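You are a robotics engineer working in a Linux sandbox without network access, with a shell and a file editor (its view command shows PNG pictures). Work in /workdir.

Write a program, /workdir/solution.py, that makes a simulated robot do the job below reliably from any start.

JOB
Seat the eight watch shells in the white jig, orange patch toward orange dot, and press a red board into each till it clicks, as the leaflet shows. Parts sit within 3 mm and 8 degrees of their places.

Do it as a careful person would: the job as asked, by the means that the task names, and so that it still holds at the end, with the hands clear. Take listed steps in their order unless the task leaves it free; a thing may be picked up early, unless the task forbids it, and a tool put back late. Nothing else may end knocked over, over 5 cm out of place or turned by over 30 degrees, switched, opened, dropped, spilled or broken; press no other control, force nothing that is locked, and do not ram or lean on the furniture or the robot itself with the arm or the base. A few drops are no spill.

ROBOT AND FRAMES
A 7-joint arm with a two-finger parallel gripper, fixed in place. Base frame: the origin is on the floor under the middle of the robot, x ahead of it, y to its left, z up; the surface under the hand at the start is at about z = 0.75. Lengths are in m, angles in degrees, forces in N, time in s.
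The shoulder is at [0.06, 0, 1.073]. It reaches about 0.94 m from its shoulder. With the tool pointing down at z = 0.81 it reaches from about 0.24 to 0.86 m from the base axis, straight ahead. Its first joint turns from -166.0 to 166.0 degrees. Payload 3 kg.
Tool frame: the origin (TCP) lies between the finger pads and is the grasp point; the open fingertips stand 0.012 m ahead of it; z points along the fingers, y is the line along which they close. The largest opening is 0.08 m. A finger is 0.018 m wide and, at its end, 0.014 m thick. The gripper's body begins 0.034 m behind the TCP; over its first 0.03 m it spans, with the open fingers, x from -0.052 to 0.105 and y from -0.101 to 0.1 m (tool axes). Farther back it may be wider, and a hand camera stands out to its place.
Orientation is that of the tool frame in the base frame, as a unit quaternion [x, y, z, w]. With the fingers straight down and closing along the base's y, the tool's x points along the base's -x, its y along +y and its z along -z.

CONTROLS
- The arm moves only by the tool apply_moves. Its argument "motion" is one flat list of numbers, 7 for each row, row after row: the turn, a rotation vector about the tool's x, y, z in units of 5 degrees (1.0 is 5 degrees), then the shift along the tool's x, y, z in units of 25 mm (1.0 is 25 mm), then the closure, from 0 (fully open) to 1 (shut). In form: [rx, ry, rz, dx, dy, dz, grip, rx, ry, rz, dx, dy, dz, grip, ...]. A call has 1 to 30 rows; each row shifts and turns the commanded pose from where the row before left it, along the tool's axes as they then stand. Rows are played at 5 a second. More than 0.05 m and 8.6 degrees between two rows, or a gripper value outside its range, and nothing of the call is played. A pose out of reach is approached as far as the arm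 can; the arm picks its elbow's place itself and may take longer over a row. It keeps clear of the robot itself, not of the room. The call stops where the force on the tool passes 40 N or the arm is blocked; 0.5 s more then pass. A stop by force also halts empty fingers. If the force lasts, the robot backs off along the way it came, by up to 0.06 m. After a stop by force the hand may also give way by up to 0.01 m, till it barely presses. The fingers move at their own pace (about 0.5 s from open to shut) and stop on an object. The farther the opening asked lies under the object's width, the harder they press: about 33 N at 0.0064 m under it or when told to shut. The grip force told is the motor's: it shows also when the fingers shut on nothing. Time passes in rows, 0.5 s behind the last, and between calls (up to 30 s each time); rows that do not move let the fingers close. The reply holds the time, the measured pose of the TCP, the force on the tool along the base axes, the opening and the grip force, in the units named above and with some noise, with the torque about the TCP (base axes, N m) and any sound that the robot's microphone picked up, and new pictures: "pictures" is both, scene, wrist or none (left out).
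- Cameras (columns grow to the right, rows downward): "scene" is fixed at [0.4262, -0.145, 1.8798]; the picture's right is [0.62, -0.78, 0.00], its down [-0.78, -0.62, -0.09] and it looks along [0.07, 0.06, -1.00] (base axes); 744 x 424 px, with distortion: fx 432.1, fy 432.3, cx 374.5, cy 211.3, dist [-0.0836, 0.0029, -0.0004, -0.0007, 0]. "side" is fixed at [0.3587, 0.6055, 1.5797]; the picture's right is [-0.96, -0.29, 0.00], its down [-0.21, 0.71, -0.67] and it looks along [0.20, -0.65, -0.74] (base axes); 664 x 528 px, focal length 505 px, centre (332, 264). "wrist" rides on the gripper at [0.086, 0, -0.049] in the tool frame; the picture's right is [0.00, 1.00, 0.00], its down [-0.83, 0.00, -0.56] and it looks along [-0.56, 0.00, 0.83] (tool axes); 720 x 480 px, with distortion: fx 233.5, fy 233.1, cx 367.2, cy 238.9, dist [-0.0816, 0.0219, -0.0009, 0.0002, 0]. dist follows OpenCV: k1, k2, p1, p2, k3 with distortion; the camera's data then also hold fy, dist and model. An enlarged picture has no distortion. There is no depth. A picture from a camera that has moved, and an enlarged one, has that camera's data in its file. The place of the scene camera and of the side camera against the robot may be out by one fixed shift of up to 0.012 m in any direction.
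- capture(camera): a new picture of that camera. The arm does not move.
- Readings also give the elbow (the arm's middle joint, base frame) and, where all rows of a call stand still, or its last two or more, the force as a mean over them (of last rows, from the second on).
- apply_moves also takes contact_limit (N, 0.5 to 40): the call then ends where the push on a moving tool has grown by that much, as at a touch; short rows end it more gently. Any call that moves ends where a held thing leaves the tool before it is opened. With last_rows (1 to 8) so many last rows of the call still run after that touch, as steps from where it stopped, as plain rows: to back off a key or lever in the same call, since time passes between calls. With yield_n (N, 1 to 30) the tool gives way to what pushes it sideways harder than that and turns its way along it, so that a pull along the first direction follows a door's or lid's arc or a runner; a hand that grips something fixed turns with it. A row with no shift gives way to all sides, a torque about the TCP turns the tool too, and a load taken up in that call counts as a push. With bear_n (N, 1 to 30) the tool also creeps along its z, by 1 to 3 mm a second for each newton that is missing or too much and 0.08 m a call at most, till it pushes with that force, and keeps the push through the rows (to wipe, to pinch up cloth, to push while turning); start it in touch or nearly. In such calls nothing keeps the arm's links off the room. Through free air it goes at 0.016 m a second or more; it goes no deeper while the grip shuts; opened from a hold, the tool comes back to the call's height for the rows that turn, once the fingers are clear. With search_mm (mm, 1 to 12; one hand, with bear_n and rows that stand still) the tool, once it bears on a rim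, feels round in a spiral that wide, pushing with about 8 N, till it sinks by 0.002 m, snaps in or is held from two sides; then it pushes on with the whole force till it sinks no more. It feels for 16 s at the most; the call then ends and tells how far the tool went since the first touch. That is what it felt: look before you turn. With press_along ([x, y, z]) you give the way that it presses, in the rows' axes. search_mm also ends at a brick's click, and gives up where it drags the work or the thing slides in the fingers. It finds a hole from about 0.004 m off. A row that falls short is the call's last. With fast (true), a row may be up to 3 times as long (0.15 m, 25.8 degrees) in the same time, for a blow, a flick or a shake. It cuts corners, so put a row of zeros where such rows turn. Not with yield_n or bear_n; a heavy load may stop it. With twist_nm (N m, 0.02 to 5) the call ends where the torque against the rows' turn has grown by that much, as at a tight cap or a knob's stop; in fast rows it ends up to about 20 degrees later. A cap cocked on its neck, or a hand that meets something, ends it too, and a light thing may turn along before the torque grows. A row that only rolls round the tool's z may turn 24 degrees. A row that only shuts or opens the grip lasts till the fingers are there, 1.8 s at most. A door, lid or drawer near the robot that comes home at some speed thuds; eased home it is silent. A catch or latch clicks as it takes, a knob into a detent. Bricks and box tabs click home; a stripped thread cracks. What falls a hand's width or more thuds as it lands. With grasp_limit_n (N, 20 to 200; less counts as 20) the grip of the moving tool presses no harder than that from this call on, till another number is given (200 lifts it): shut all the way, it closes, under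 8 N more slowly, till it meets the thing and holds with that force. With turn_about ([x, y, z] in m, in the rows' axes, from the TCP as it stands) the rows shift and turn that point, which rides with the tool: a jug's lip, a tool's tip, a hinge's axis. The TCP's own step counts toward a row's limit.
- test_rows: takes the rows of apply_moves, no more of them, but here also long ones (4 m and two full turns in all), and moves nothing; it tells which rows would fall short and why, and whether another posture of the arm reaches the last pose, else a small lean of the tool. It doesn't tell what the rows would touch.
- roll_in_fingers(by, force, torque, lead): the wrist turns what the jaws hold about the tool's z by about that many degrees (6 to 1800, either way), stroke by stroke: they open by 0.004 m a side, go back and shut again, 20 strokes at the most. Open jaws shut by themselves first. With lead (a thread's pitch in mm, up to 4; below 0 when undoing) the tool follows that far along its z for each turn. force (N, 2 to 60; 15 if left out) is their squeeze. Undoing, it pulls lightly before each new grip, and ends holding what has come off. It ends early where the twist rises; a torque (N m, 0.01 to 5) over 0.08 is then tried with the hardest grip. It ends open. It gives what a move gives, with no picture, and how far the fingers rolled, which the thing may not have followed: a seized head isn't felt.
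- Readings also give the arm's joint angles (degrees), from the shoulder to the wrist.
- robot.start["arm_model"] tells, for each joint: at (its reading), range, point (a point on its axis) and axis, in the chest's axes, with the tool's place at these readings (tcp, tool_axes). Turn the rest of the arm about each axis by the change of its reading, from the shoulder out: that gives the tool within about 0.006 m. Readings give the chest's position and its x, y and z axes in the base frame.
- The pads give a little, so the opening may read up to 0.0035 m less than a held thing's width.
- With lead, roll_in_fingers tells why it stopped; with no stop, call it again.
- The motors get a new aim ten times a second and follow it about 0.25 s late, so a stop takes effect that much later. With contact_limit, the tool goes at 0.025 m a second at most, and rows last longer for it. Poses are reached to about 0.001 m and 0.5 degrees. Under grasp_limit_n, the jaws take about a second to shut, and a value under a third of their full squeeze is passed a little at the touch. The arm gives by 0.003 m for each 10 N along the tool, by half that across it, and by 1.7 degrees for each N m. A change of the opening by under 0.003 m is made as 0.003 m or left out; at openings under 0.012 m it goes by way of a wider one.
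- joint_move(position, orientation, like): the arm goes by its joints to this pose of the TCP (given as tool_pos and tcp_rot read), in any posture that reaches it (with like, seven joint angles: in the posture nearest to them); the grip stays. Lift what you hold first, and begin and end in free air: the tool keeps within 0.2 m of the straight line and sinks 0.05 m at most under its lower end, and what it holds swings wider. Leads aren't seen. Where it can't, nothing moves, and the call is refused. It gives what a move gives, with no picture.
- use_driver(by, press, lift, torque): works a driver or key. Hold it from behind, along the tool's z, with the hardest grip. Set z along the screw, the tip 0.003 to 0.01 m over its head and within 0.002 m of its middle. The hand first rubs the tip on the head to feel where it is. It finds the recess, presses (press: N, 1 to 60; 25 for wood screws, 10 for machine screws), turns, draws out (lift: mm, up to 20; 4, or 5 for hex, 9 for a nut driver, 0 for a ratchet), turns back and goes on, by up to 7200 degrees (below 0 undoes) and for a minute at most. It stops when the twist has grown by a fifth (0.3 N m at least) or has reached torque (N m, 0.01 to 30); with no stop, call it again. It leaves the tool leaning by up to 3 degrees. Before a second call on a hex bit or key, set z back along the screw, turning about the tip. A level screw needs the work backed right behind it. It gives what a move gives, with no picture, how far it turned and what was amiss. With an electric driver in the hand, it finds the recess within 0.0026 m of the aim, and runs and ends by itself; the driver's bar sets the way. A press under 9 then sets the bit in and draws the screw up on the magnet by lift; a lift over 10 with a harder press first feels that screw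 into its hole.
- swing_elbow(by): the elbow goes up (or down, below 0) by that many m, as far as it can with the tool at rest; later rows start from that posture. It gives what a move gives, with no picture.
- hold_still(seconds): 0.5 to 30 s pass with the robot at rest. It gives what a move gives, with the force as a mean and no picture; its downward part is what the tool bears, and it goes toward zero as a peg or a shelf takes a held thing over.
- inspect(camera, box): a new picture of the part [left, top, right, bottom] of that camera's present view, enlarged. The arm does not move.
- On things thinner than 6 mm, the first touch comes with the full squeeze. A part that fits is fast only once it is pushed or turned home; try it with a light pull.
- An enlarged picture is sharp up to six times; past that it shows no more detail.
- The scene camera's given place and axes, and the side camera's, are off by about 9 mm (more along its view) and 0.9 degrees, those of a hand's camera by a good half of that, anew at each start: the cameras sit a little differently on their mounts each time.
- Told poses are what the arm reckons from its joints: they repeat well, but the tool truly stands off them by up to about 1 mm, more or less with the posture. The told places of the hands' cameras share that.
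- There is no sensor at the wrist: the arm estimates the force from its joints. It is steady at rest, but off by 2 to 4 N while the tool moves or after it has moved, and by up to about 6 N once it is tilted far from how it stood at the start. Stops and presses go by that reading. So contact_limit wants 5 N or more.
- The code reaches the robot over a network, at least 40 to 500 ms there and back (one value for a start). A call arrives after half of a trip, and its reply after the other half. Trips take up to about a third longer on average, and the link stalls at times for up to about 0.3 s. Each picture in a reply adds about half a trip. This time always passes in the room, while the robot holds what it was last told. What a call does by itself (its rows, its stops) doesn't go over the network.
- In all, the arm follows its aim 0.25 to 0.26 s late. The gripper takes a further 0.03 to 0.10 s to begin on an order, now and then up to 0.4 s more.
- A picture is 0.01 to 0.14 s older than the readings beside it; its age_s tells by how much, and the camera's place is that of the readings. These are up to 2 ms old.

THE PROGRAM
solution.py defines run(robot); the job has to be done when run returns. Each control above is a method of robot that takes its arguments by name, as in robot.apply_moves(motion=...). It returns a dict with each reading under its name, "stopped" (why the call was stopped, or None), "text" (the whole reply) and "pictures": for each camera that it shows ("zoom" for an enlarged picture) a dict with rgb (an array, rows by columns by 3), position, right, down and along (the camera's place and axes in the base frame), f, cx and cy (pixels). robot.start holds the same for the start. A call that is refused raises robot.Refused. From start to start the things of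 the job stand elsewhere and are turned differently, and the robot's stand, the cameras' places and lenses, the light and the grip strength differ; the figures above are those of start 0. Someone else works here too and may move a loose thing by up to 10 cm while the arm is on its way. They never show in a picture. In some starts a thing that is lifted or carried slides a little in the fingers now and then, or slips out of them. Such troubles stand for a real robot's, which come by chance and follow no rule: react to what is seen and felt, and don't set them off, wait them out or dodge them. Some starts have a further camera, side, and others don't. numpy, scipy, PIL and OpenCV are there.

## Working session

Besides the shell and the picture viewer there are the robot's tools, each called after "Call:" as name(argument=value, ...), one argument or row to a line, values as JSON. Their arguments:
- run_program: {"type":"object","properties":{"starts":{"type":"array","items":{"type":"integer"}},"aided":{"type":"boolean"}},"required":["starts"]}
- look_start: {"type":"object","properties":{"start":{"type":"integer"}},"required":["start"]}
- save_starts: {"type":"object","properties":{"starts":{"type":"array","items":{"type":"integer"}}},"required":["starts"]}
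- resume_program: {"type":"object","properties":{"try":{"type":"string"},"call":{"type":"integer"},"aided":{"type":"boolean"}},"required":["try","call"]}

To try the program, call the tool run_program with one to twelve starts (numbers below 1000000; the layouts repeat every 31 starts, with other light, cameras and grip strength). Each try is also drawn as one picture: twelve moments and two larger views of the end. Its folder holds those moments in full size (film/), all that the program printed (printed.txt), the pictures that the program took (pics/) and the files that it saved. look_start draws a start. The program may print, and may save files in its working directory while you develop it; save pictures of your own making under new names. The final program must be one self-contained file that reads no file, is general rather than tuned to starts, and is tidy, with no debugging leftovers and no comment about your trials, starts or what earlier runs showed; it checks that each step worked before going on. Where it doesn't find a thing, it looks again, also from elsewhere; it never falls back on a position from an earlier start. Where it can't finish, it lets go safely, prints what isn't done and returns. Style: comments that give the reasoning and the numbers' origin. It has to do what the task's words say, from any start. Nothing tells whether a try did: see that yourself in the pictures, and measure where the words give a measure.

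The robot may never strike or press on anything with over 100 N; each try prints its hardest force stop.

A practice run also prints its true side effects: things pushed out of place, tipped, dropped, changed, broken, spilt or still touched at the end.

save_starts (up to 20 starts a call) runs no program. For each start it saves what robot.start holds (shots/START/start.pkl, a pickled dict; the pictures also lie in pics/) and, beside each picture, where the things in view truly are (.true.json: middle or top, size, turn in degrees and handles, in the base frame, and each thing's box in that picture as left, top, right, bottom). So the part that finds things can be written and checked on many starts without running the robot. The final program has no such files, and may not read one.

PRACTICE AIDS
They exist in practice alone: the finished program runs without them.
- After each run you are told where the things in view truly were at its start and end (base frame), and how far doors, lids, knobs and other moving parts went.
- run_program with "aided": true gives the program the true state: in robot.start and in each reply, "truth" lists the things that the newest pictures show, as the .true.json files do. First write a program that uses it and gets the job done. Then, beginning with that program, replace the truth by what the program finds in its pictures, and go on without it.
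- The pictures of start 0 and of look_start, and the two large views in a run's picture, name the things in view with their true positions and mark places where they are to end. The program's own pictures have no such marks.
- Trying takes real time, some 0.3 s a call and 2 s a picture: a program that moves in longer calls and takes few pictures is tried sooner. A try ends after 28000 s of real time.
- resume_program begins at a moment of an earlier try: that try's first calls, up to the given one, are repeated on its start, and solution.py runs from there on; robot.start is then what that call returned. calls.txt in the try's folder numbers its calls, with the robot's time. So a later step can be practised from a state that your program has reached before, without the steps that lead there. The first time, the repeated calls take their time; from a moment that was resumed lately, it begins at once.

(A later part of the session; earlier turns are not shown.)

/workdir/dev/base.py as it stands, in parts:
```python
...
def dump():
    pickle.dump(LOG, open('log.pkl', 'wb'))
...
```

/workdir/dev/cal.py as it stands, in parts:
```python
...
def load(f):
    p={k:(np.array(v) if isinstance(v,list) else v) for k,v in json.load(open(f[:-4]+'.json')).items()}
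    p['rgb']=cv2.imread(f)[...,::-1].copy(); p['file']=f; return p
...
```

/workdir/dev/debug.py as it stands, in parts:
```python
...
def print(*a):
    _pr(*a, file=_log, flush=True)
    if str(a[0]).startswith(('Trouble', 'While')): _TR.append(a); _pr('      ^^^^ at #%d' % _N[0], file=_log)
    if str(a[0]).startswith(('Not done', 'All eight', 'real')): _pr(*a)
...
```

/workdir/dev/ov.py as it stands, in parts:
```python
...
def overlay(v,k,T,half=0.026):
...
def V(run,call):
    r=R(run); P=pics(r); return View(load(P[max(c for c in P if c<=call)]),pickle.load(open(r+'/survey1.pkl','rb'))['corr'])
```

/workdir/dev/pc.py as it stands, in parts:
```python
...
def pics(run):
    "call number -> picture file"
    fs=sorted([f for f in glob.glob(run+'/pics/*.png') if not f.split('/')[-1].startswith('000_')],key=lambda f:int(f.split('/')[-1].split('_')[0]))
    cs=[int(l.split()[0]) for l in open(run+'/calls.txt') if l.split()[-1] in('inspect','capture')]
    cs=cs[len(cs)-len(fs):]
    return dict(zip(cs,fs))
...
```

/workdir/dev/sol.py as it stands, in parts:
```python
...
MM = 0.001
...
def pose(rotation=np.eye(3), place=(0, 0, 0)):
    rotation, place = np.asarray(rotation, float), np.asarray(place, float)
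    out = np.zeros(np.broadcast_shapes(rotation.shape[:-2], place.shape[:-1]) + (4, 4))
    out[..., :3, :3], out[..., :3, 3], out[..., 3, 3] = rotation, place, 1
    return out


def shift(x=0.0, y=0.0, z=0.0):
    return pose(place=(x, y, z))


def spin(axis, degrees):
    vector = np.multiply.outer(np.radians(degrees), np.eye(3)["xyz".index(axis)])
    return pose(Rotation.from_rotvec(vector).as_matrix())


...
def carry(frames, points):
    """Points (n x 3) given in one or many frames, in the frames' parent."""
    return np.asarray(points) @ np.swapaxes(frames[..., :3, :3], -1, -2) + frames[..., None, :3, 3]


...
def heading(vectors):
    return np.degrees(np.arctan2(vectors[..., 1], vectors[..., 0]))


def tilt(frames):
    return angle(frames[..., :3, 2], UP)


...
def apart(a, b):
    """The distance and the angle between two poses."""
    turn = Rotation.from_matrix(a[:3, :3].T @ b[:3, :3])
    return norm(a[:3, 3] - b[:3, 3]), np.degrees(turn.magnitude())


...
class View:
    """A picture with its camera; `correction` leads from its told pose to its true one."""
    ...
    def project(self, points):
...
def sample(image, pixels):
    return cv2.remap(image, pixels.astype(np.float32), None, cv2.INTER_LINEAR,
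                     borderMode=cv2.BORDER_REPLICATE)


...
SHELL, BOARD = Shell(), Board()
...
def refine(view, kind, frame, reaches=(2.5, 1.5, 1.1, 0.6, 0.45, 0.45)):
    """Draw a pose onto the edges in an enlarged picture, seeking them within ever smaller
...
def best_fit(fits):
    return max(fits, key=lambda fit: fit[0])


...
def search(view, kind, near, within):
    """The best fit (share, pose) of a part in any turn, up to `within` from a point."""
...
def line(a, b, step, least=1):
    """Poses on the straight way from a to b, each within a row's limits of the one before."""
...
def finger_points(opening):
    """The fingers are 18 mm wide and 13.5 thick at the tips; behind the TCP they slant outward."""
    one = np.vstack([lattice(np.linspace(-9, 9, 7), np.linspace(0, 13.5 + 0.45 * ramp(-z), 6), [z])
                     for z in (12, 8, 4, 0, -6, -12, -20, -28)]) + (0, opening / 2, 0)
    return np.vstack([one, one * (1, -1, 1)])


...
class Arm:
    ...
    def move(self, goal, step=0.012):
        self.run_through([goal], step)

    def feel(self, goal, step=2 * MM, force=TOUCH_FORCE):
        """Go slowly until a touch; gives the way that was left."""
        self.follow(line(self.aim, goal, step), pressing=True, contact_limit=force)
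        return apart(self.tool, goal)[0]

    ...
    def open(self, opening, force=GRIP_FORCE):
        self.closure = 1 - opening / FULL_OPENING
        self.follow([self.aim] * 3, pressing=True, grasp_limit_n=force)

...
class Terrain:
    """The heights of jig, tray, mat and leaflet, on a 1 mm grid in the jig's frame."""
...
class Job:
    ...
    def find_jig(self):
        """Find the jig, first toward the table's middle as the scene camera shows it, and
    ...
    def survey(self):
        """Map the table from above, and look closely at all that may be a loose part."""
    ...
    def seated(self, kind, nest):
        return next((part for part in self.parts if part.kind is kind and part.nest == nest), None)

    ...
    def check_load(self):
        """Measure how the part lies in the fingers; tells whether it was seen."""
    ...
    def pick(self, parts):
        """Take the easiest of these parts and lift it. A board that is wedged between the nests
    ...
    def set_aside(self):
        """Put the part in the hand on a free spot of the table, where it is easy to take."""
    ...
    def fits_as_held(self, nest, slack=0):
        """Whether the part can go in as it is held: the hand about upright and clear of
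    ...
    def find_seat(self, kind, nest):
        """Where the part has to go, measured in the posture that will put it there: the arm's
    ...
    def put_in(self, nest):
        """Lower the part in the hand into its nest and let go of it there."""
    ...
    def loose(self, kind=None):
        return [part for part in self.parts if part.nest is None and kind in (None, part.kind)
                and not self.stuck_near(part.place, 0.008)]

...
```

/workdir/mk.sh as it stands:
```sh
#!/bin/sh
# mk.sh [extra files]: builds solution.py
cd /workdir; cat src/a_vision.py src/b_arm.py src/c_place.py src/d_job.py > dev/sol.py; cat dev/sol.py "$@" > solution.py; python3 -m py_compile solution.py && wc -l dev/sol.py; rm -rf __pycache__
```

```bash
cd /workdir && cat > /tmp/b.py <<'E'
import re,glob,numpy as np
np.set_printoptions(suppress=True,precision=2,linewidth=200)
rows=[]
for f in sorted(glob.glob('runs/027_*/log.txt')):
    if 'start3/' in f: continue
    L=open(f).read().split('\n')
    for i,l in enumerate(L):
        if 'find_seat vs' in l and 'look_again shell' in L[i-1] and float(l.split('[')[1].split(']')[0].split()[2])>3:
            sh=np.array(L[i-1].split('[')[1].split(']')[0].split(),float)
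            j=i+1
            while j<len(L) and not ('fill >' in L[j] or 'Trouble' in L[j]):
                if ' feel left' in L[j] and 'None' not in L[j+1] and 'look_again' in L[j+1]:
                    b=np.array(L[j+1].split('[')[1].split(']')[0].split(),float)-sh
                    left=np.array(L[j].split('[')[1].split(']')[0].split(),float)
                    vs=np.array(L[j+1].split('vs guess [')[1].split(']')[0].split(),float)
                    rows.append([-b[1],b[0],b[2],*left,*vs,float(L[j+1].split('tilt ')[1].split()[0]),'stopped' in L[j]])
                    if b[2]>6.2 or rows[-1][-2]>2 or rows[-1][-1]: print(f[9:16],L[j].split()[1],np.array(rows[-1]))
                j+=1
R=np.array(rows); print(len(R)); print(np.percentile(R,[0,5,25,50,75,95,100],axis=0))
E
python3 /tmp/b.py
```

```text
start0/ #534 [-0.7  0.3  8.6  0.6  0.1  2.2 -0.7 -0.3  1.2  2.1  0. ]
start1/ #408 [ 0.8  0.2  8.5  0.5 -0.4  3.7  0.2 -0.1 -0.3  0.7  1. ]
start1/ #474 [ 0.6 -1.8  8.5 -0.7 -0.4  2.9  0.  -1.1  0.6  0.9  1. ]
start1/ #513 [ 0.8  0.2  9.1  0.5 -0.2  3.1  0.4 -0.4  1.1  0.8  1. ]
start14 #414 [ 0.8 -0.2  8.9 -0.1 -0.5  3.5  0.2 -0.2  0.3  0.5  1. ]
start15 #447 [ 0.6 -1.3  8.6 -0.4 -0.2  2.7  0.3 -0.7  0.8  0.7  1. ]
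start15 #452 [ 0.9  0.2  8.4  0.3 -0.4  0.9  0.4 -0.1  2.5  0.7  0. ]
start2/ #900 [ 0.8  0.8  8.6  0.9 -0.6  3.1  0.1  0.1  0.3  0.9  1. ]
start2/ #905 [-0.4 -0.8  8.6 -0.1  0.4  2.7 -0.3 -0.6  0.9  0.6  1. ]
start33 #483 [ 2.   1.1 12.6 -0.6 -0.4  2.   1.4  1.7  5.5  0.4  1. ]
start36 #371 [ 1.1  0.9  9.1  0.8 -0.5  3.7  0.6 -0.1  0.2  1.   1. ]
start36 #608 [ 0.8 -0.1  9.1  0.5 -0.4  3.3  0.3 -0.5  0.5  0.8  1. ]
start39 #441 [ 0.3 -2.9  7.9  0.2  0.3  1.4  0.5 -3.1  1.3  5.5  0. ]
start8/ #676 [ 3.4 -0.6 14.8 -0.4 -0.8  0.1  2.4 -0.   9.7  0.8  0. ]
start8/ #681 [ 0.2  0.1  6.6  0.4  0.1  1.1  0.1 -0.3  0.2  0.3  0. ]
start8/ #686 [ 0.8 -0.1  6.7  0.4 -0.5  1.2  0.1 -0.5  0.4  0.2  0. ]
start8/ #691 [ 0.4 -0.8  9.  -0.2 -0.2  3.7 -0.1 -0.5  0.3  0.1  1. ]
102
[[-0.7  -2.9   4.8  -0.7  -0.8  -0.7  -0.7  -3.1  -0.5   0.    0.  ]
 [-0.4  -0.8   4.9  -0.4  -0.5  -0.4  -0.3  -0.59 -0.39  0.1   0.  ]
 [-0.1  -0.3   5.1  -0.1  -0.2   0.   -0.1  -0.3   0.    0.2   0.  ]
 [ 0.2   0.    5.4   0.2   0.    0.2   0.1  -0.1   0.2   0.4   0.  ]
 [ 0.5   0.2   5.7   0.4   0.3   0.4   0.2   0.1   0.4   0.57  0.  ]
 [ 0.9   0.6   8.99  0.6   0.6   3.1   0.6   0.4   1.09  0.89  1.  ]
 [ 3.4   1.1  14.8   0.9   0.9   3.7   2.4   1.7   9.7   5.5   1.  ]]
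```

```bash
cd /workdir && cat > dev/t9.py <<'E'
_sg = Terrain.sightings
def _few(s, v):
    S = _sg(s, v); out = []
    for kind in (SHELL, BOARD):
        out += sorted([(k, p) for k, p in S if k is kind and not np.all(abs(carry(inv(s.jig), [p])[0,:2]) < (0.19, 0.11))], key=lambda e: norm(e[1] - v.pose[:3, 3]))[:1]
    return out
Terrain.sightings = _few
def _run(robot):
    job = Job(robot); arm = job.arm; job.find_jig(); job.survey(); nest = 4
    rng = np.random.default_rng(int(abs(arm.correction[0, 3]) * 1e9))
    job.pick(job.loose(SHELL)); job.check_load(); job.put_in(nest)
    job.pick(job.loose(BOARD)); job.check_load()
    if not job.fits_as_held(nest): job.pick([job.set_aside()]); job.check_load()
    seat = job.find_seat(BOARD, nest) @ shift(-0.15 * MM, 0.1 * MM); first = job.load.pose
    for i in range(90):
        h = rng.choice([2.2, 1.2, 0]); off = rng.uniform(-0.3, 0.3, 2); goal = seat @ shift(*off * MM)
        arm.move(shift(z=0.007) @ goal @ inv(job.load.pose), step=4 * MM)
        arm.feel(shift(z=h * MM) @ goal @ inv(job.load.pose), MM, force=7)
        st, F = arm.reading['stopped'] or '', arm.reading['ft_force']; before = job.load.pose; seen = job.check_load() or job.check_load()
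        L0, L = inv(seat) @ arm.tool @ before, inv(seat) @ arm.tool @ job.load.pose
        print('@@', h, *(L0[:3, 3] / MM).round(2), *(L[:3, 3] / MM).round(2), round(tilt(L0), 2), round(heading(L0[:3, 0]), 2), int(seen), int(arm.clicked), '|', st[:70])
        if arm.clicked: break
        if apart(first, job.load.pose)[0] > 6 * MM or apart(first, job.load.pose)[1] > 8:
            job.put_in(nest); b = job.seated(BOARD, nest); job.pick([b]); job.check_load(); first = job.load.pose
_run2 = _run
def _run(robot):
    try: _run2(robot)
    except Trouble as t: print('Trouble', t)
E
./mk.sh dev/debug.py dev/t9.py
```

```text
1460 dev/sol.py
```

Call:
run_program(
  starts=[1,15,36,4,7,9],
  aided=true,
)

```text
start 1: the program ran to its end; ended at 497 s after 346 calls; force stops 0; side effects: kit board is still touched; picture: runs/030_start1/film.png
truly, at the start (base frame, m): bare watch shell middle [0.542, 0.483, 0.759], turned -106.0 degrees; bare watch shell middle [0.512, 0.415, 0.759], turned -113.0 degrees; bare watch shell middle [0.593, 0.46, 0.759], turned 56.0 degrees; bare watch shell middle [0.563, 0.392, 0.759], turned -116.0 degrees; bare watch shell middle [0.644, 0.438, 0.759], turned -125.0 degrees; bare watch shell middle [0.614, 0.37, 0.759], turned 70.0 degrees; bare watch shell middle [0.695, 0.415, 0.759], turned -115.0 degrees; bare watch shell middle [0.666, 0.347, 0.759], turned -104.0 degrees; red watch board middle [0.472, -0.222, 0.761], turned 15.0 degrees; red watch board middle [0.84, -0.28, 0.761], turned 73.0 degrees; red watch board middle [0.484, -0.009, 0.761], turned -16.0 degrees; red watch board middle [0.636, -0.15, 0.762], turned 78.0 degrees; red watch board middle [0.75, -0.065, 0.761], turned 47.0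 degrees; red watch board middle [0.506, -0.103, 0.766], turned -162.0 degrees; red watch board middle [0.743, -0.387, 0.762], turned -15.0 degrees; red watch board middle [0.529, -0.344, 0.77], turned -132.0 degrees
truly, at the end (base frame, m): bare watch shell middle [0.542, 0.483, 0.759], turned -106.0 degrees; bare watch shell middle [0.512, 0.415, 0.759], turned -113.0 degrees; bare watch shell middle [0.593, 0.46, 0.759], turned 56.0 degrees; bare watch shell middle [0.563, 0.392, 0.759], turned -116.0 degrees; bare watch shell middle [0.644, 0.438, 0.759], turned -125.0 degrees; bare watch shell middle [0.575, 0.158, 0.771], turned -90.0 degrees; bare watch shell middle [0.695, 0.415, 0.759], turned -115.0 degrees; bare watch shell middle [0.666, 0.347, 0.759], turned -104.0 degrees; red watch board middle [0.568, 0.152, 0.785], turned -90.0 degrees; red watch board middle [0.84, -0.28, 0.761], turned 73.0 degrees; red watch board middle [0.484, -0.009, 0.761], turned -16.0 degrees; red watch board middle [0.636, -0.15, 0.762], turned 78.0 degrees; red watch board middle [0.75, -0.065, 0.761], turned 47.0 degrees; red watch board middle [0.506, -0.103, 0.766], turned -162.0 degrees; red watch board middle [0.743, -0.387, 0.762], turned -15.0 degrees; red watch board middle [0.529, -0.344, 0.77], turned -132.0 degrees
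real 403 cpu 19 troubles 0

start 15: the program ran to its end; ended at 577 s after 423 calls; force stops 0; side effects: kit board is still touched; picture: runs/030_start15/film.png
truly, at the start (base frame, m): bare watch shell middle [0.516, 0.505, 0.759], turned -87.0 degrees; bare watch shell middle [0.511, 0.431, 0.759], turned -94.0 degrees; bare watch shell middle [0.572, 0.501, 0.759], turned 75.0 degrees; bare watch shell middle [0.566, 0.427, 0.759], turned -96.0 degrees; bare watch shell middle [0.627, 0.497, 0.759], turned -105.0 degrees; bare watch shell middle [0.622, 0.423, 0.759], turned 90.0 degrees; bare watch shell middle [0.683, 0.493, 0.759], turned -96.0 degrees; bare watch shell middle [0.678, 0.419, 0.759], turned -84.0 degrees; red watch board middle [0.549, -0.347, 0.761], turned 22.0 degrees; red watch board middle [0.784, -0.364, 0.761], turned 133.0 degrees; red watch board middle [0.495, 0.053, 0.761], turned -25.0 degrees; red watch board middle [0.466, -0.112, 0.761], turned -100.0 degrees; red watch board middle [0.478, -0.249, 0.761], turned 78.0 degrees; red watch board middle [0.835, -0.163, 0.761], turned -1.0 degrees; red watch board middle [0.649, -0.092, 0.761], turned 99.0 degrees; red watch board middle [0.667, -0.316, 0.765], turned 40.0 degrees
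truly, at the end (base frame, m): bare watch shell middle [0.516, 0.505, 0.759], turned -87.0 degrees; bare watch shell middle [0.575, 0.208, 0.771], turned -89.0 degrees; bare watch shell middle [0.572, 0.501, 0.759], turned 75.0 degrees; bare watch shell middle [0.566, 0.427, 0.759], turned -96.0 degrees; bare watch shell middle [0.627, 0.497, 0.759], turned -105.0 degrees; bare watch shell middle [0.622, 0.423, 0.759], turned 90.0 degrees; bare watch shell middle [0.683, 0.493, 0.759], turned -96.0 degrees; bare watch shell middle [0.678, 0.419, 0.759], turned -84.0 degrees; red watch board middle [0.549, -0.347, 0.761], turned 22.0 degrees; red watch board middle [0.784, -0.364, 0.761], turned 133.0 degrees; red watch board middle [0.495, 0.053, 0.761], turned -25.0 degrees; red watch board middle [0.466, -0.112, 0.761], turned -100.0 degrees; red watch board middle [0.566, 0.201, 0.788], turned -88.0 degrees; red watch board middle [0.835, -0.163, 0.761], turned -1.0 degrees; red watch board middle [0.649, -0.092, 0.761], turned 99.0 degrees; red watch board middle [0.667, -0.316, 0.765], turned 40.0 degrees
real 564 cpu 61 troubles 0

start 36: the program ran to its end; ended at 517 s after 351 calls; force stops 1, the hardest at 40 N; side effects: kit board is still touched; picture: runs/030_start36/film.png
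truly, at the start (base frame, m): bare watch shell middle [0.643, 0.394, 0.759], turned -84.0 degrees; bare watch shell middle [0.641, 0.32, 0.759], turned -91.0 degrees; bare watch shell middle [0.699, 0.393, 0.759], turned 78.0 degrees; bare watch shell middle [0.697, 0.319, 0.759], turned -94.0 degrees; bare watch shell middle [0.755, 0.391, 0.759], turned -103.0 degrees; bare watch shell middle [0.753, 0.317, 0.759], turned 92.0 degrees; bare watch shell middle [0.811, 0.389, 0.759], turned -93.0 degrees; bare watch shell middle [0.809, 0.315, 0.759], turned -82.0 degrees; red watch board middle [0.611, -0.168, 0.767], turned -105.0 degrees; red watch board middle [0.528, -0.423, 0.762], turned -136.0 degrees; red watch board middle [0.502, 0.004, 0.761], turned 112.0 degrees; red watch board middle [0.66, -0.466, 0.763], turned -87.0 degrees; red watch board middle [0.674, -0.324, 0.767], turned 130.0 degrees; red watch board middle [0.702, -0.103, 0.765], turned 57.0 degrees; red watch board middle [0.84, -0.438, 0.761], turned 158.0 degrees; red watch board middle [0.746, -0.235, 0.762], turned 108.0 degrees
truly, at the end (base frame, m): bare watch shell middle [0.643, 0.394, 0.759], turned -84.0 degrees; bare watch shell middle [0.574, 0.108, 0.771], turned -90.0 degrees; bare watch shell middle [0.699, 0.393, 0.759], turned 78.0 degrees; bare watch shell middle [0.697, 0.319, 0.759], turned -94.0 degrees; bare watch shell middle [0.755, 0.391, 0.759], turned -103.0 degrees; bare watch shell middle [0.753, 0.317, 0.759], turned 92.0 degrees; bare watch shell middle [0.811, 0.389, 0.759], turned -93.0 degrees; bare watch shell middle [0.809, 0.315, 0.759], turned -82.0 degrees; red watch board middle [0.611, -0.168, 0.767], turned -105.0 degrees; red watch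 board middle [0.566, 0.101, 0.783], turned -90.0 degrees; red watch board middle [0.502, 0.004, 0.761], turned 112.0 degrees; red watch board middle [0.66, -0.466, 0.763], turned -87.0 degrees; red watch board middle [0.674, -0.324, 0.767], turned 130.0 degrees; red watch board middle [0.702, -0.103, 0.765], turned 57.0 degrees; red watch board middle [0.84, -0.438, 0.761], turned 158.0 degrees; red watch board middle [0.746, -0.235, 0.762], turned 108.0 degrees
real 428 cpu 14 troubles 0

start 4: the program ran to its end; ended at 336 s after 232 calls; force stops 1, the hardest at 40 N; side effects: kit board is still touched; picture: runs/030_start4/film.png
truly, at the start (base frame, m): bare watch shell middle [0.449, 0.336, 0.759], turned -70.0 degrees; bare watch shell middle [0.465, 0.264, 0.759], turned -77.0 degrees; bare watch shell middle [0.504, 0.348, 0.759], turned 92.0 degrees; bare watch shell middle [0.52, 0.276, 0.759], turned -80.0 degrees; bare watch shell middle [0.559, 0.36, 0.759], turned -88.0 degrees; bare watch shell middle [0.575, 0.288, 0.759], turned 106.0 degrees; bare watch shell middle [0.613, 0.373, 0.759], turned -79.0 degrees; bare watch shell middle [0.629, 0.3, 0.759], turned -68.0 degrees; red watch board middle [0.422, -0.235, 0.762], turned -67.0 degrees; red watch board middle [0.451, -0.448, 0.765], turned 81.0 degrees; red watch board middle [0.41, -0.314, 0.767], turned -132.0 degrees; red watch board middle [0.533, -0.069, 0.773], turned -54.0 degrees; red watch board middle [0.581, -0.468, 0.761], turned -12.0 degrees; red watch board middle [0.529, -0.335, 0.767], turned 19.0 degrees; red watch board middle [0.719, -0.079, 0.761], turned -38.0 degrees; red watch board middle [0.632, -0.191, 0.761], turned 95.0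 degrees
truly, at the end (base frame, m): bare watch shell middle [0.575, 0.108, 0.771], turned -90.0 degrees; bare watch shell middle [0.465, 0.264, 0.759], turned -77.0 degrees; bare watch shell middle [0.504, 0.348, 0.759], turned 92.0 degrees; bare watch shell middle [0.52, 0.276, 0.759], turned -80.0 degrees; bare watch shell middle [0.559, 0.36, 0.759], turned -88.0 degrees; bare watch shell middle [0.575, 0.288, 0.759], turned 106.0 degrees; bare watch shell middle [0.613, 0.373, 0.759], turned -79.0 degrees; bare watch shell middle [0.629, 0.3, 0.759], turned -68.0 degrees; red watch board middle [0.567, 0.1, 0.782], turned -91.0 degrees; red watch board middle [0.451, -0.448, 0.765], turned 81.0 degrees; red watch board middle [0.41, -0.314, 0.767], turned -132.0 degrees; red watch board middle [0.533, -0.069, 0.773], turned -54.0 degrees; red watch board middle [0.581, -0.468, 0.761], turned -12.0 degrees; red watch board middle [0.529, -0.335, 0.767], turned 19.0 degrees; red watch board middle [0.719, -0.079, 0.761], turned -38.0 degrees; red watch board middle [0.632, -0.191, 0.761], turned 95.0 degrees
real 289 cpu 25 troubles 1

start 7: the program ran to its end; ended at 526 s after 336 calls; force stops 0; side effects: kit board is still touched; picture: runs/030_start7/film.png
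truly, at the start (base frame, m): bare watch shell middle [0.484, 0.579, 0.759], turned -97.0 degrees; bare watch shell middle [0.465, 0.507, 0.759], turned -104.0 degrees; bare watch shell middle [0.538, 0.564, 0.759], turned 65.0 degrees; bare watch shell middle [0.519, 0.493, 0.759], turned -107.0 degrees; bare watch shell middle [0.592, 0.55, 0.759], turned -116.0 degrees; bare watch shell middle [0.574, 0.479, 0.759], turned 79.0 degrees; bare watch shell middle [0.647, 0.536, 0.759], turned -106.0 degrees; bare watch shell middle [0.628, 0.464, 0.759], turned -95.0 degrees; red watch board middle [0.492, -0.028, 0.761], turned -43.0 degrees; red watch board middle [0.822, -0.214, 0.761], turned 91.0 degrees; red watch board middle [0.827, -0.125, 0.761], turned -100.0 degrees; red watch board middle [0.759, 0.07, 0.761], turned 68.0 degrees; red watch board middle [0.514, -0.221, 0.768], turned -39.0 degrees; red watch board middle [0.742, -0.079, 0.762], turned -109.0 degrees; red watch board middle [0.718, 0.176, 0.761], turned 61.0 degrees; red watch board middle [0.635, -0.119, 0.765], turned -173.0 degrees
truly, at the end (base frame, m): bare watch shell middle [0.484, 0.579, 0.759], turned -97.0 degrees; bare watch shell middle [0.465, 0.507, 0.759], turned -104.0 degrees; bare watch shell middle [0.538, 0.564, 0.759], turned 65.0 degrees; bare watch shell middle [0.575, 0.258, 0.771], turned -89.0 degrees; bare watch shell middle [0.592, 0.55, 0.759], turned -116.0 degrees; bare watch shell middle [0.574, 0.479, 0.759], turned 79.0 degrees; bare watch shell middle [0.647, 0.536, 0.759], turned -106.0 degrees; bare watch shell middle [0.628, 0.464, 0.759], turned -95.0 degrees; red watch board middle [0.492, -0.028, 0.761], turned -43.0 degrees; red watch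 board middle [0.822, -0.214, 0.761], turned 91.0 degrees; red watch board middle [0.827, -0.125, 0.761], turned -100.0 degrees; red watch board middle [0.759, 0.07, 0.761], turned 68.0 degrees; red watch board middle [0.567, 0.25, 0.784], turned -90.0 degrees; red watch board middle [0.742, -0.079, 0.762], turned -109.0 degrees; red watch board middle [0.718, 0.176, 0.761], turned 61.0 degrees; red watch board middle [0.635, -0.119, 0.765], turned -173.0 degrees
real 410 cpu 12 troubles 0

start 9: the program ran to its end; ended at 409 s after 243 calls; force stops 0; side effects: kit board is still touched; picture: runs/030_start9/film.png
truly, at the start (base frame, m): bare watch shell middle [0.471, 0.497, 0.759], turned -55.0 degrees; bare watch shell middle [0.505, 0.431, 0.759], turned -62.0 degrees; bare watch shell middle [0.52, 0.522, 0.759], turned 107.0 degrees; bare watch shell middle [0.554, 0.457, 0.759], turned -65.0 degrees; bare watch shell middle [0.57, 0.548, 0.759], turned -73.0 degrees; bare watch shell middle [0.604, 0.482, 0.759], turned 121.0 degrees; bare watch shell middle [0.62, 0.574, 0.759], turned -64.0 degrees; bare watch shell middle [0.654, 0.508, 0.759], turned -53.0 degrees; red watch board middle [0.733, 0.013, 0.761], turned -128.0 degrees; red watch board middle [0.824, -0.178, 0.769], turned -63.0 degrees; red watch board middle [0.632, -0.132, 0.771], turned -25.0 degrees; red watch board middle [0.644, -0.292, 0.763], turned -94.0 degrees; red watch board middle [0.724, 0.2, 0.761], turned 130.0 degrees; red watch board middle [0.457, -0.033, 0.761], turned 46.0 degrees; red watch board middle [0.46, -0.246, 0.761], turned -89.0 degrees; red watch board middle [0.467, -0.141, 0.761], turned 165.0 degrees
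truly, at the end (base frame, m): bare watch shell middle [0.471, 0.497, 0.759], turned -55.0 degrees; bare watch shell middle [0.575, 0.258, 0.771], turned -90.0 degrees; bare watch shell middle [0.52, 0.522, 0.759], turned 107.0 degrees; bare watch shell middle [0.554, 0.457, 0.759], turned -65.0 degrees; bare watch shell middle [0.57, 0.548, 0.759], turned -73.0 degrees; bare watch shell middle [0.604, 0.482, 0.759], turned 121.0 degrees; bare watch shell middle [0.62, 0.574, 0.759], turned -64.0 degrees; bare watch shell middle [0.654, 0.508, 0.759], turned -53.0 degrees; red watch board middle [0.733, 0.013, 0.761], turned -128.0 degrees; red watch board middle [0.824, -0.178, 0.769], turned -63.0 degrees; red watch board middle [0.632, -0.132, 0.771], turned -25.0 degrees; red watch board middle [0.644, -0.292, 0.763], turned -94.0 degrees; red watch board middle [0.724, 0.2, 0.761], turned 130.0 degrees; red watch board middle [0.567, 0.25, 0.795], turned -90.0 degrees; red watch board middle [0.46, -0.246, 0.761], turned -89.0 degrees; red watch board middle [0.467, -0.141, 0.761], turned 165.0 degrees
real 339 cpu 27 troubles 1
```

```bash
cd /workdir && cat > dev/k9.py <<'E'
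import glob,sys,numpy as np,cv2
np.set_printoptions(suppress=True,precision=2,linewidth=200)
ims=[]
for f in sorted(glob.glob('runs/%s_*/log.txt'%sys.argv[1])):
    im=np.full((400,400,3),255,np.uint8); cv2.rectangle(im,(100,100),(300,300),(200,200,200)); cv2.line(im,(200,0),(200,400),(200,200,200)); cv2.line(im,(0,200),(400,200),(200,200,200)); cv2.putText(im,f[9:16],(5,20),0,.6,0)
    n=0;ns=0;prev=1
    for l in open(f):
        if l.startswith('Trouble'): print(l[:90])
        if not l.startswith('@@'): continue
        a,b=l[2:].split('|'); r=np.array(a.split(),float); n+=1; ns+=r[9]==0
        kick=np.linalg.norm(r[4:7]-r[1:4])>2.2 and r[6]>4.6 or 'passed' in b
        if kick: print(f[9:16],n,r,prev,b[:20],'LIMIT' if 'passed' in b else '')
        prev=r[9]
        col=(255,0,255) if kick else (0,0,255) if r[6]>3 else (0,160,0) if r[6]<r[0]+0.9 else (255,0,0)
        if r[9]: cv2.circle(im,(int(200+100*r[1]),int(200-100*r[2])),6 if kick else 3,col,-1)
    print(f,n,'unseen',ns); ims.append(im)
while len(ims)%3: ims.append(ims[0]*0)
cv2.imwrite('/tmp/m.png',np.vstack([np.hstack(ims[i:i+3]) for i in range(0,len(ims),3)]))
E
python3 dev/k9.py 030
```

```text
runs/030_start1/log.txt 90 unseen 0
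runs/030_start15/log.txt 90 unseen 84
start36 23 [ 1.2  -0.91  0.43  1.84  0.51  0.79  4.38  0.29 -0.21  1.    0.  ] 1.0  stopped in row 6: t LIMIT
runs/030_start36/log.txt 90 unseen 0
start4/ 52 [ 0.    0.35 -0.46  1.9   2.66 -0.92  8.38  0.26 -0.25  1.    0.  ] 1.0  stopped in row 8: t LIMIT
Trouble the board doesn't go in as it is held

runs/030_start4/log.txt 52 unseen 0
runs/030_start7/log.txt 90 unseen 0
start9/ 53 [ 0.    0.76  0.66  0.47  2.64 -2.21  7.32  0.07 -0.06  1.    0.  ] 0.0  
 
Trouble the board doesn't go in as it is held

runs/030_start9/log.txt 53 unseen 5
```

View /tmp/m.png

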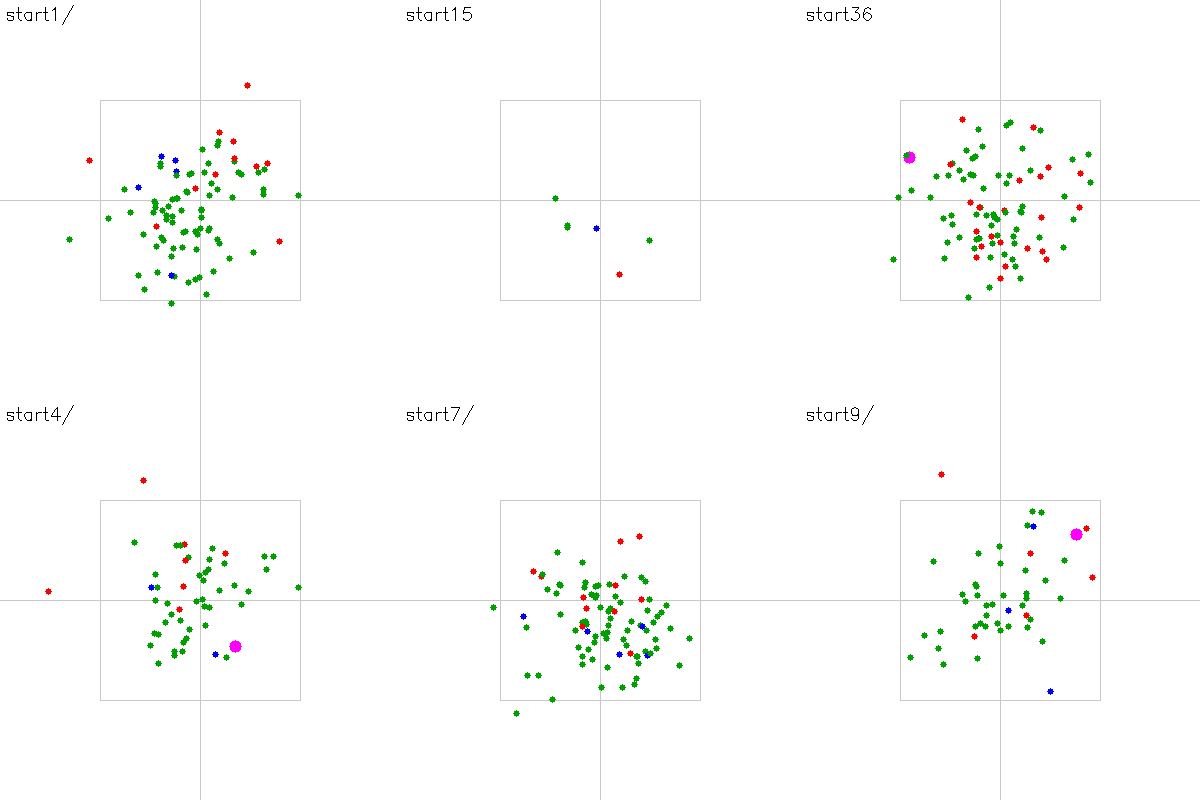

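```bash
cd /workdir && cat > dev/ds.py <<'E'
"dataset of look_again close-ups of boards: (run, call, guess, logged share)"
import sys,re,glob,pickle; sys.path.insert(0,'/workdir/dev')
from ov import *
import ast
def items(run):
    r=R(run); rd={}
    for l in open(r+'/readings.txt'):
        b=re.findall(r'\[[^\]]*\]',l); n=int(l.split()[0])
        if len(b)>=4: last=(pose(Rotation.from_quat(ast.literal_eval(b[1])).as_matrix(),ast.literal_eval(b[0])),float(l.split(']')[3].split()[0]))
        if n>1: rd[n]=last
    P=pics(r); corr=pickle.load(open(r+'/survey1.pkl','rb'))['corr']; out=[]; prev=None
    for l in open(r+'/log.txt'):
        if 'look_again board' in l:
            n=int(re.search(r'#(\d+)',l)[1]); s=float(re.search(r'share (\S+)',l)[1]); T,w=rd[n]
            if 'None' in l:
                if prev is None or w>0.005: continue
                g=T@prev
            else:
                g=shift(*np.array(l.split('[')[1].split(']')[0].split(),float)*MM)@spin('z',float(re.search(r'yaw (\S+)',l)[1])); prev=inv(T)@g
            out.append(dict(run=run,n=n,f=P[n],corr=corr,T=T,w=w,g=g,s=s))
    return out
def view(d):
    v=View(load(d['f']),d['corr'])
    for finger in np.split(finger_points(d['w']), 2):
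        for piece in finger[finger[:, 2] >= 0], finger[finger[:, 2] <= 0]:
            cv2.fillConvexPoly(v.fingers, cv2.convexHull(v.project(carry(d['T'], piece)).astype(np.int32)), 1)
    return v
if __name__=='__main__':
    D=[]; rng=np.random.default_rng(0)
    for run in ['27.%d'%s for s in (0,1,2,3,8,12,13,14,15,33,39,36)]+['30.15','30.9','30.4']:
        I=items(run); I.sort(key=lambda d:d['s']); D+=I[:5]+[I[i] for i in rng.choice(range(5,len(I)),7,replace=False)]
    pickle.dump(D,open('/workdir/dev/ds.pkl','wb')); print(len(D),np.sort([d['s'] for d in D])[::8])
    ims=[]
    for d in [d for d in D if d['run'] in('30.15','30.9')][::4]:
        v=view(d); s,T=best_fit([refine(v,BOARD,d['g']),refine(v,BOARD,d['g'],(.9,.7,.6,.45,.45))]); print(d['run'],d['n'],d['s'],s); ims.append(overlay(v,BOARD,T))
    cv2.imwrite('/tmp/m.png',np.vstack([np.hstack(ims[:3]),np.hstack(ims[3:6])]))
E
./mk.sh && python3 dev/ds.py
```

```text
1460 dev/sol.py
180 [0.29 0.34 0.51 0.54 0.56 0.57 0.58 0.62 0.63 0.66 0.67 0.7  0.72 0.73 0.76 0.77 0.8  0.82 0.83 0.84 0.86 0.88 0.9 ]
30.15 101 0.32 0.2765957446808511
30.15 106 0.34 0.27419354838709675
30.15 113 0.5 0.2342857142857143
30.9 235 0.29 0.19254658385093168
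30.9 227 0.53 0.5448717948717948
30.9 151 0.63 0.6205128205128205
```

View /tmp/m.png

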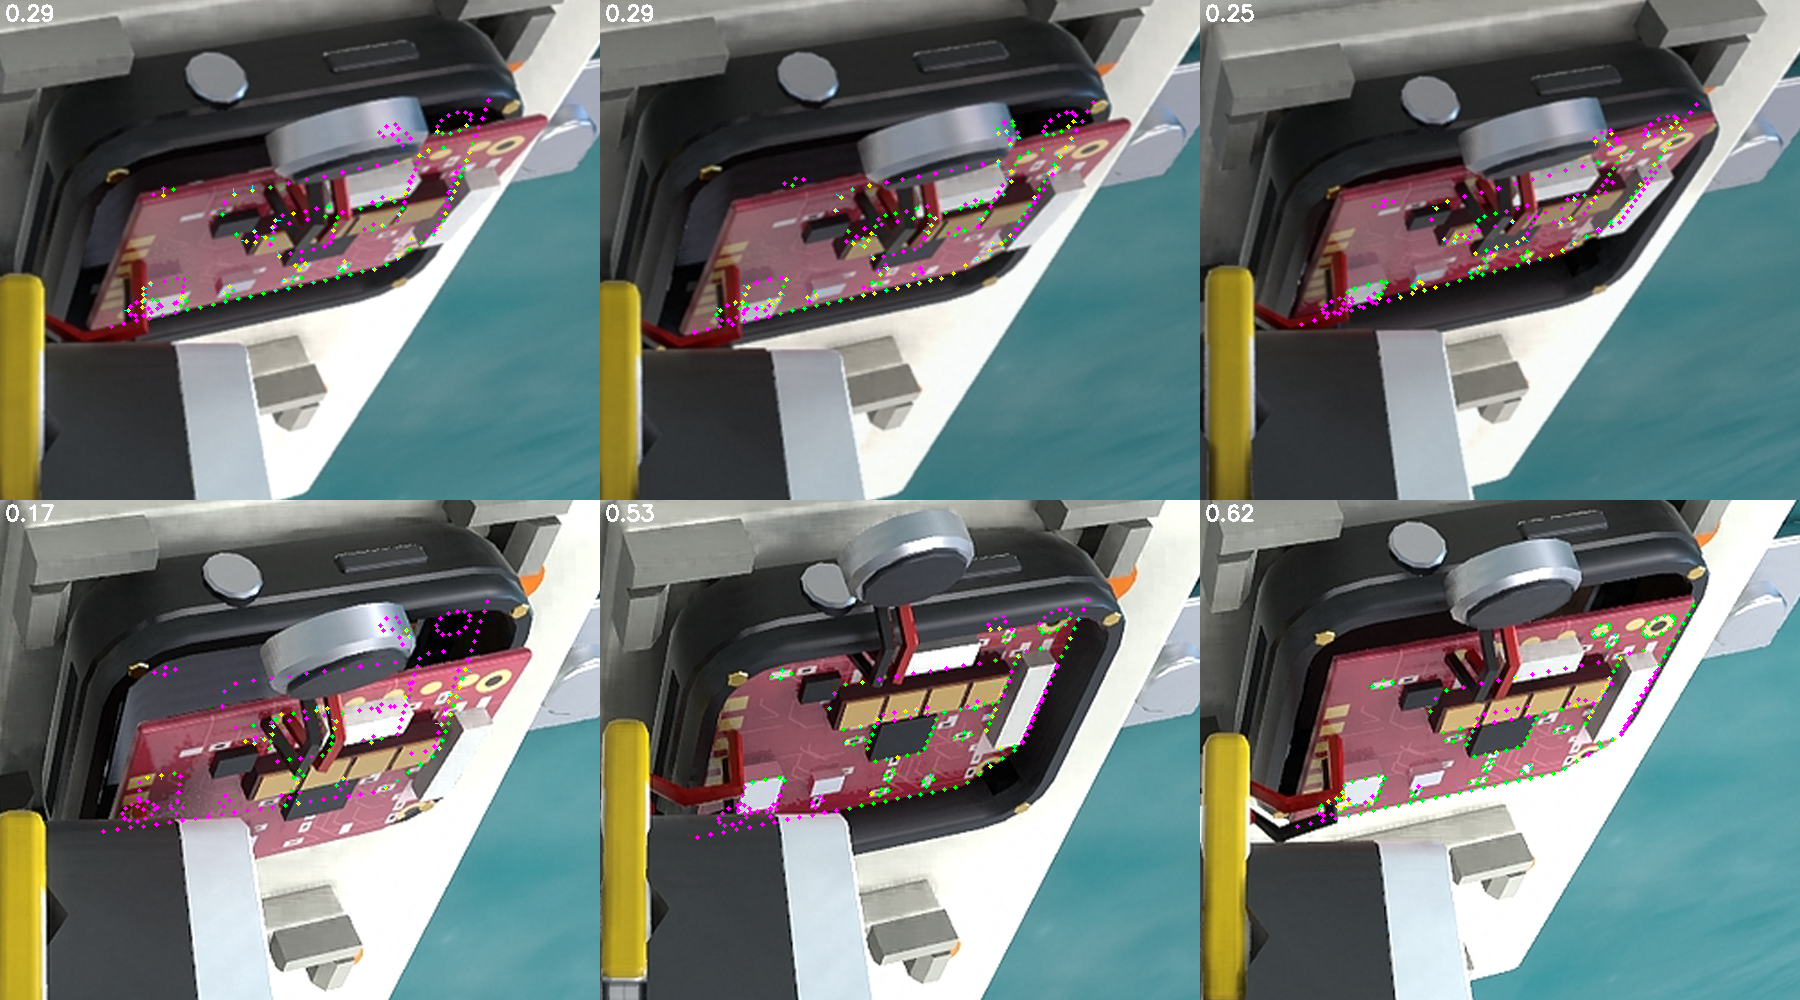

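```bash
cd /workdir && cat > /tmp/a.py <<'E'
import sys; sys.path.insert(0,'/workdir/dev')
from ov import *
def G(x,y,z,yaw=-90): return shift(x*MM,y*MM,z*MM)@spin('z',yaw)
ims=[]
for run,c,g in (('27.15',516,G(828.3,-154.9,750.7,-1.3)),('27.33',481,G(623.7,158.3,785.8))):
  v=V(run,c); s,T=refine(v,BOARD,g); print(s,(inv(T)@v.pose)[:3,3]*1000)
  for z in (2.6,):
    X,Y=np.meshgrid(np.arange(-20,20,.05),np.arange(16,-29,-.05))
    P=np.dstack([X,Y,X*0+z])*MM
    im=sample(v.rgb,v.project(carry(T,P)))[...,::-1].astype(np.uint8).copy()
    for x in range(-20,20,5): cv2.line(im,((x+20)*20,0),((x+20)*20,900),(255,255,0),1); cv2.putText(im,str(x),((x+20)*20,12),0,.45,(255,255,255))
    for y in range(-25,16,5): cv2.line(im,(0,(16-y)*20),(800,(16-y)*20),(255,255,0),1); cv2.putText(im,str(y),(0,(16-y)*20),0,.45,(255,255,255))
    ims.append(im)
cv2.imwrite('/tmp/m.png',cv2.resize(np.hstack(ims),None,fx=.8,fy=.8,interpolation=cv2.INTER_AREA))
E
python3 /tmp/a.py
```

```text
0.820627802690583 [-87.64365062  -2.70114437 170.78988658]
0.6212121212121212 [ 57.49806169 -66.60755059 102.98011331]
```

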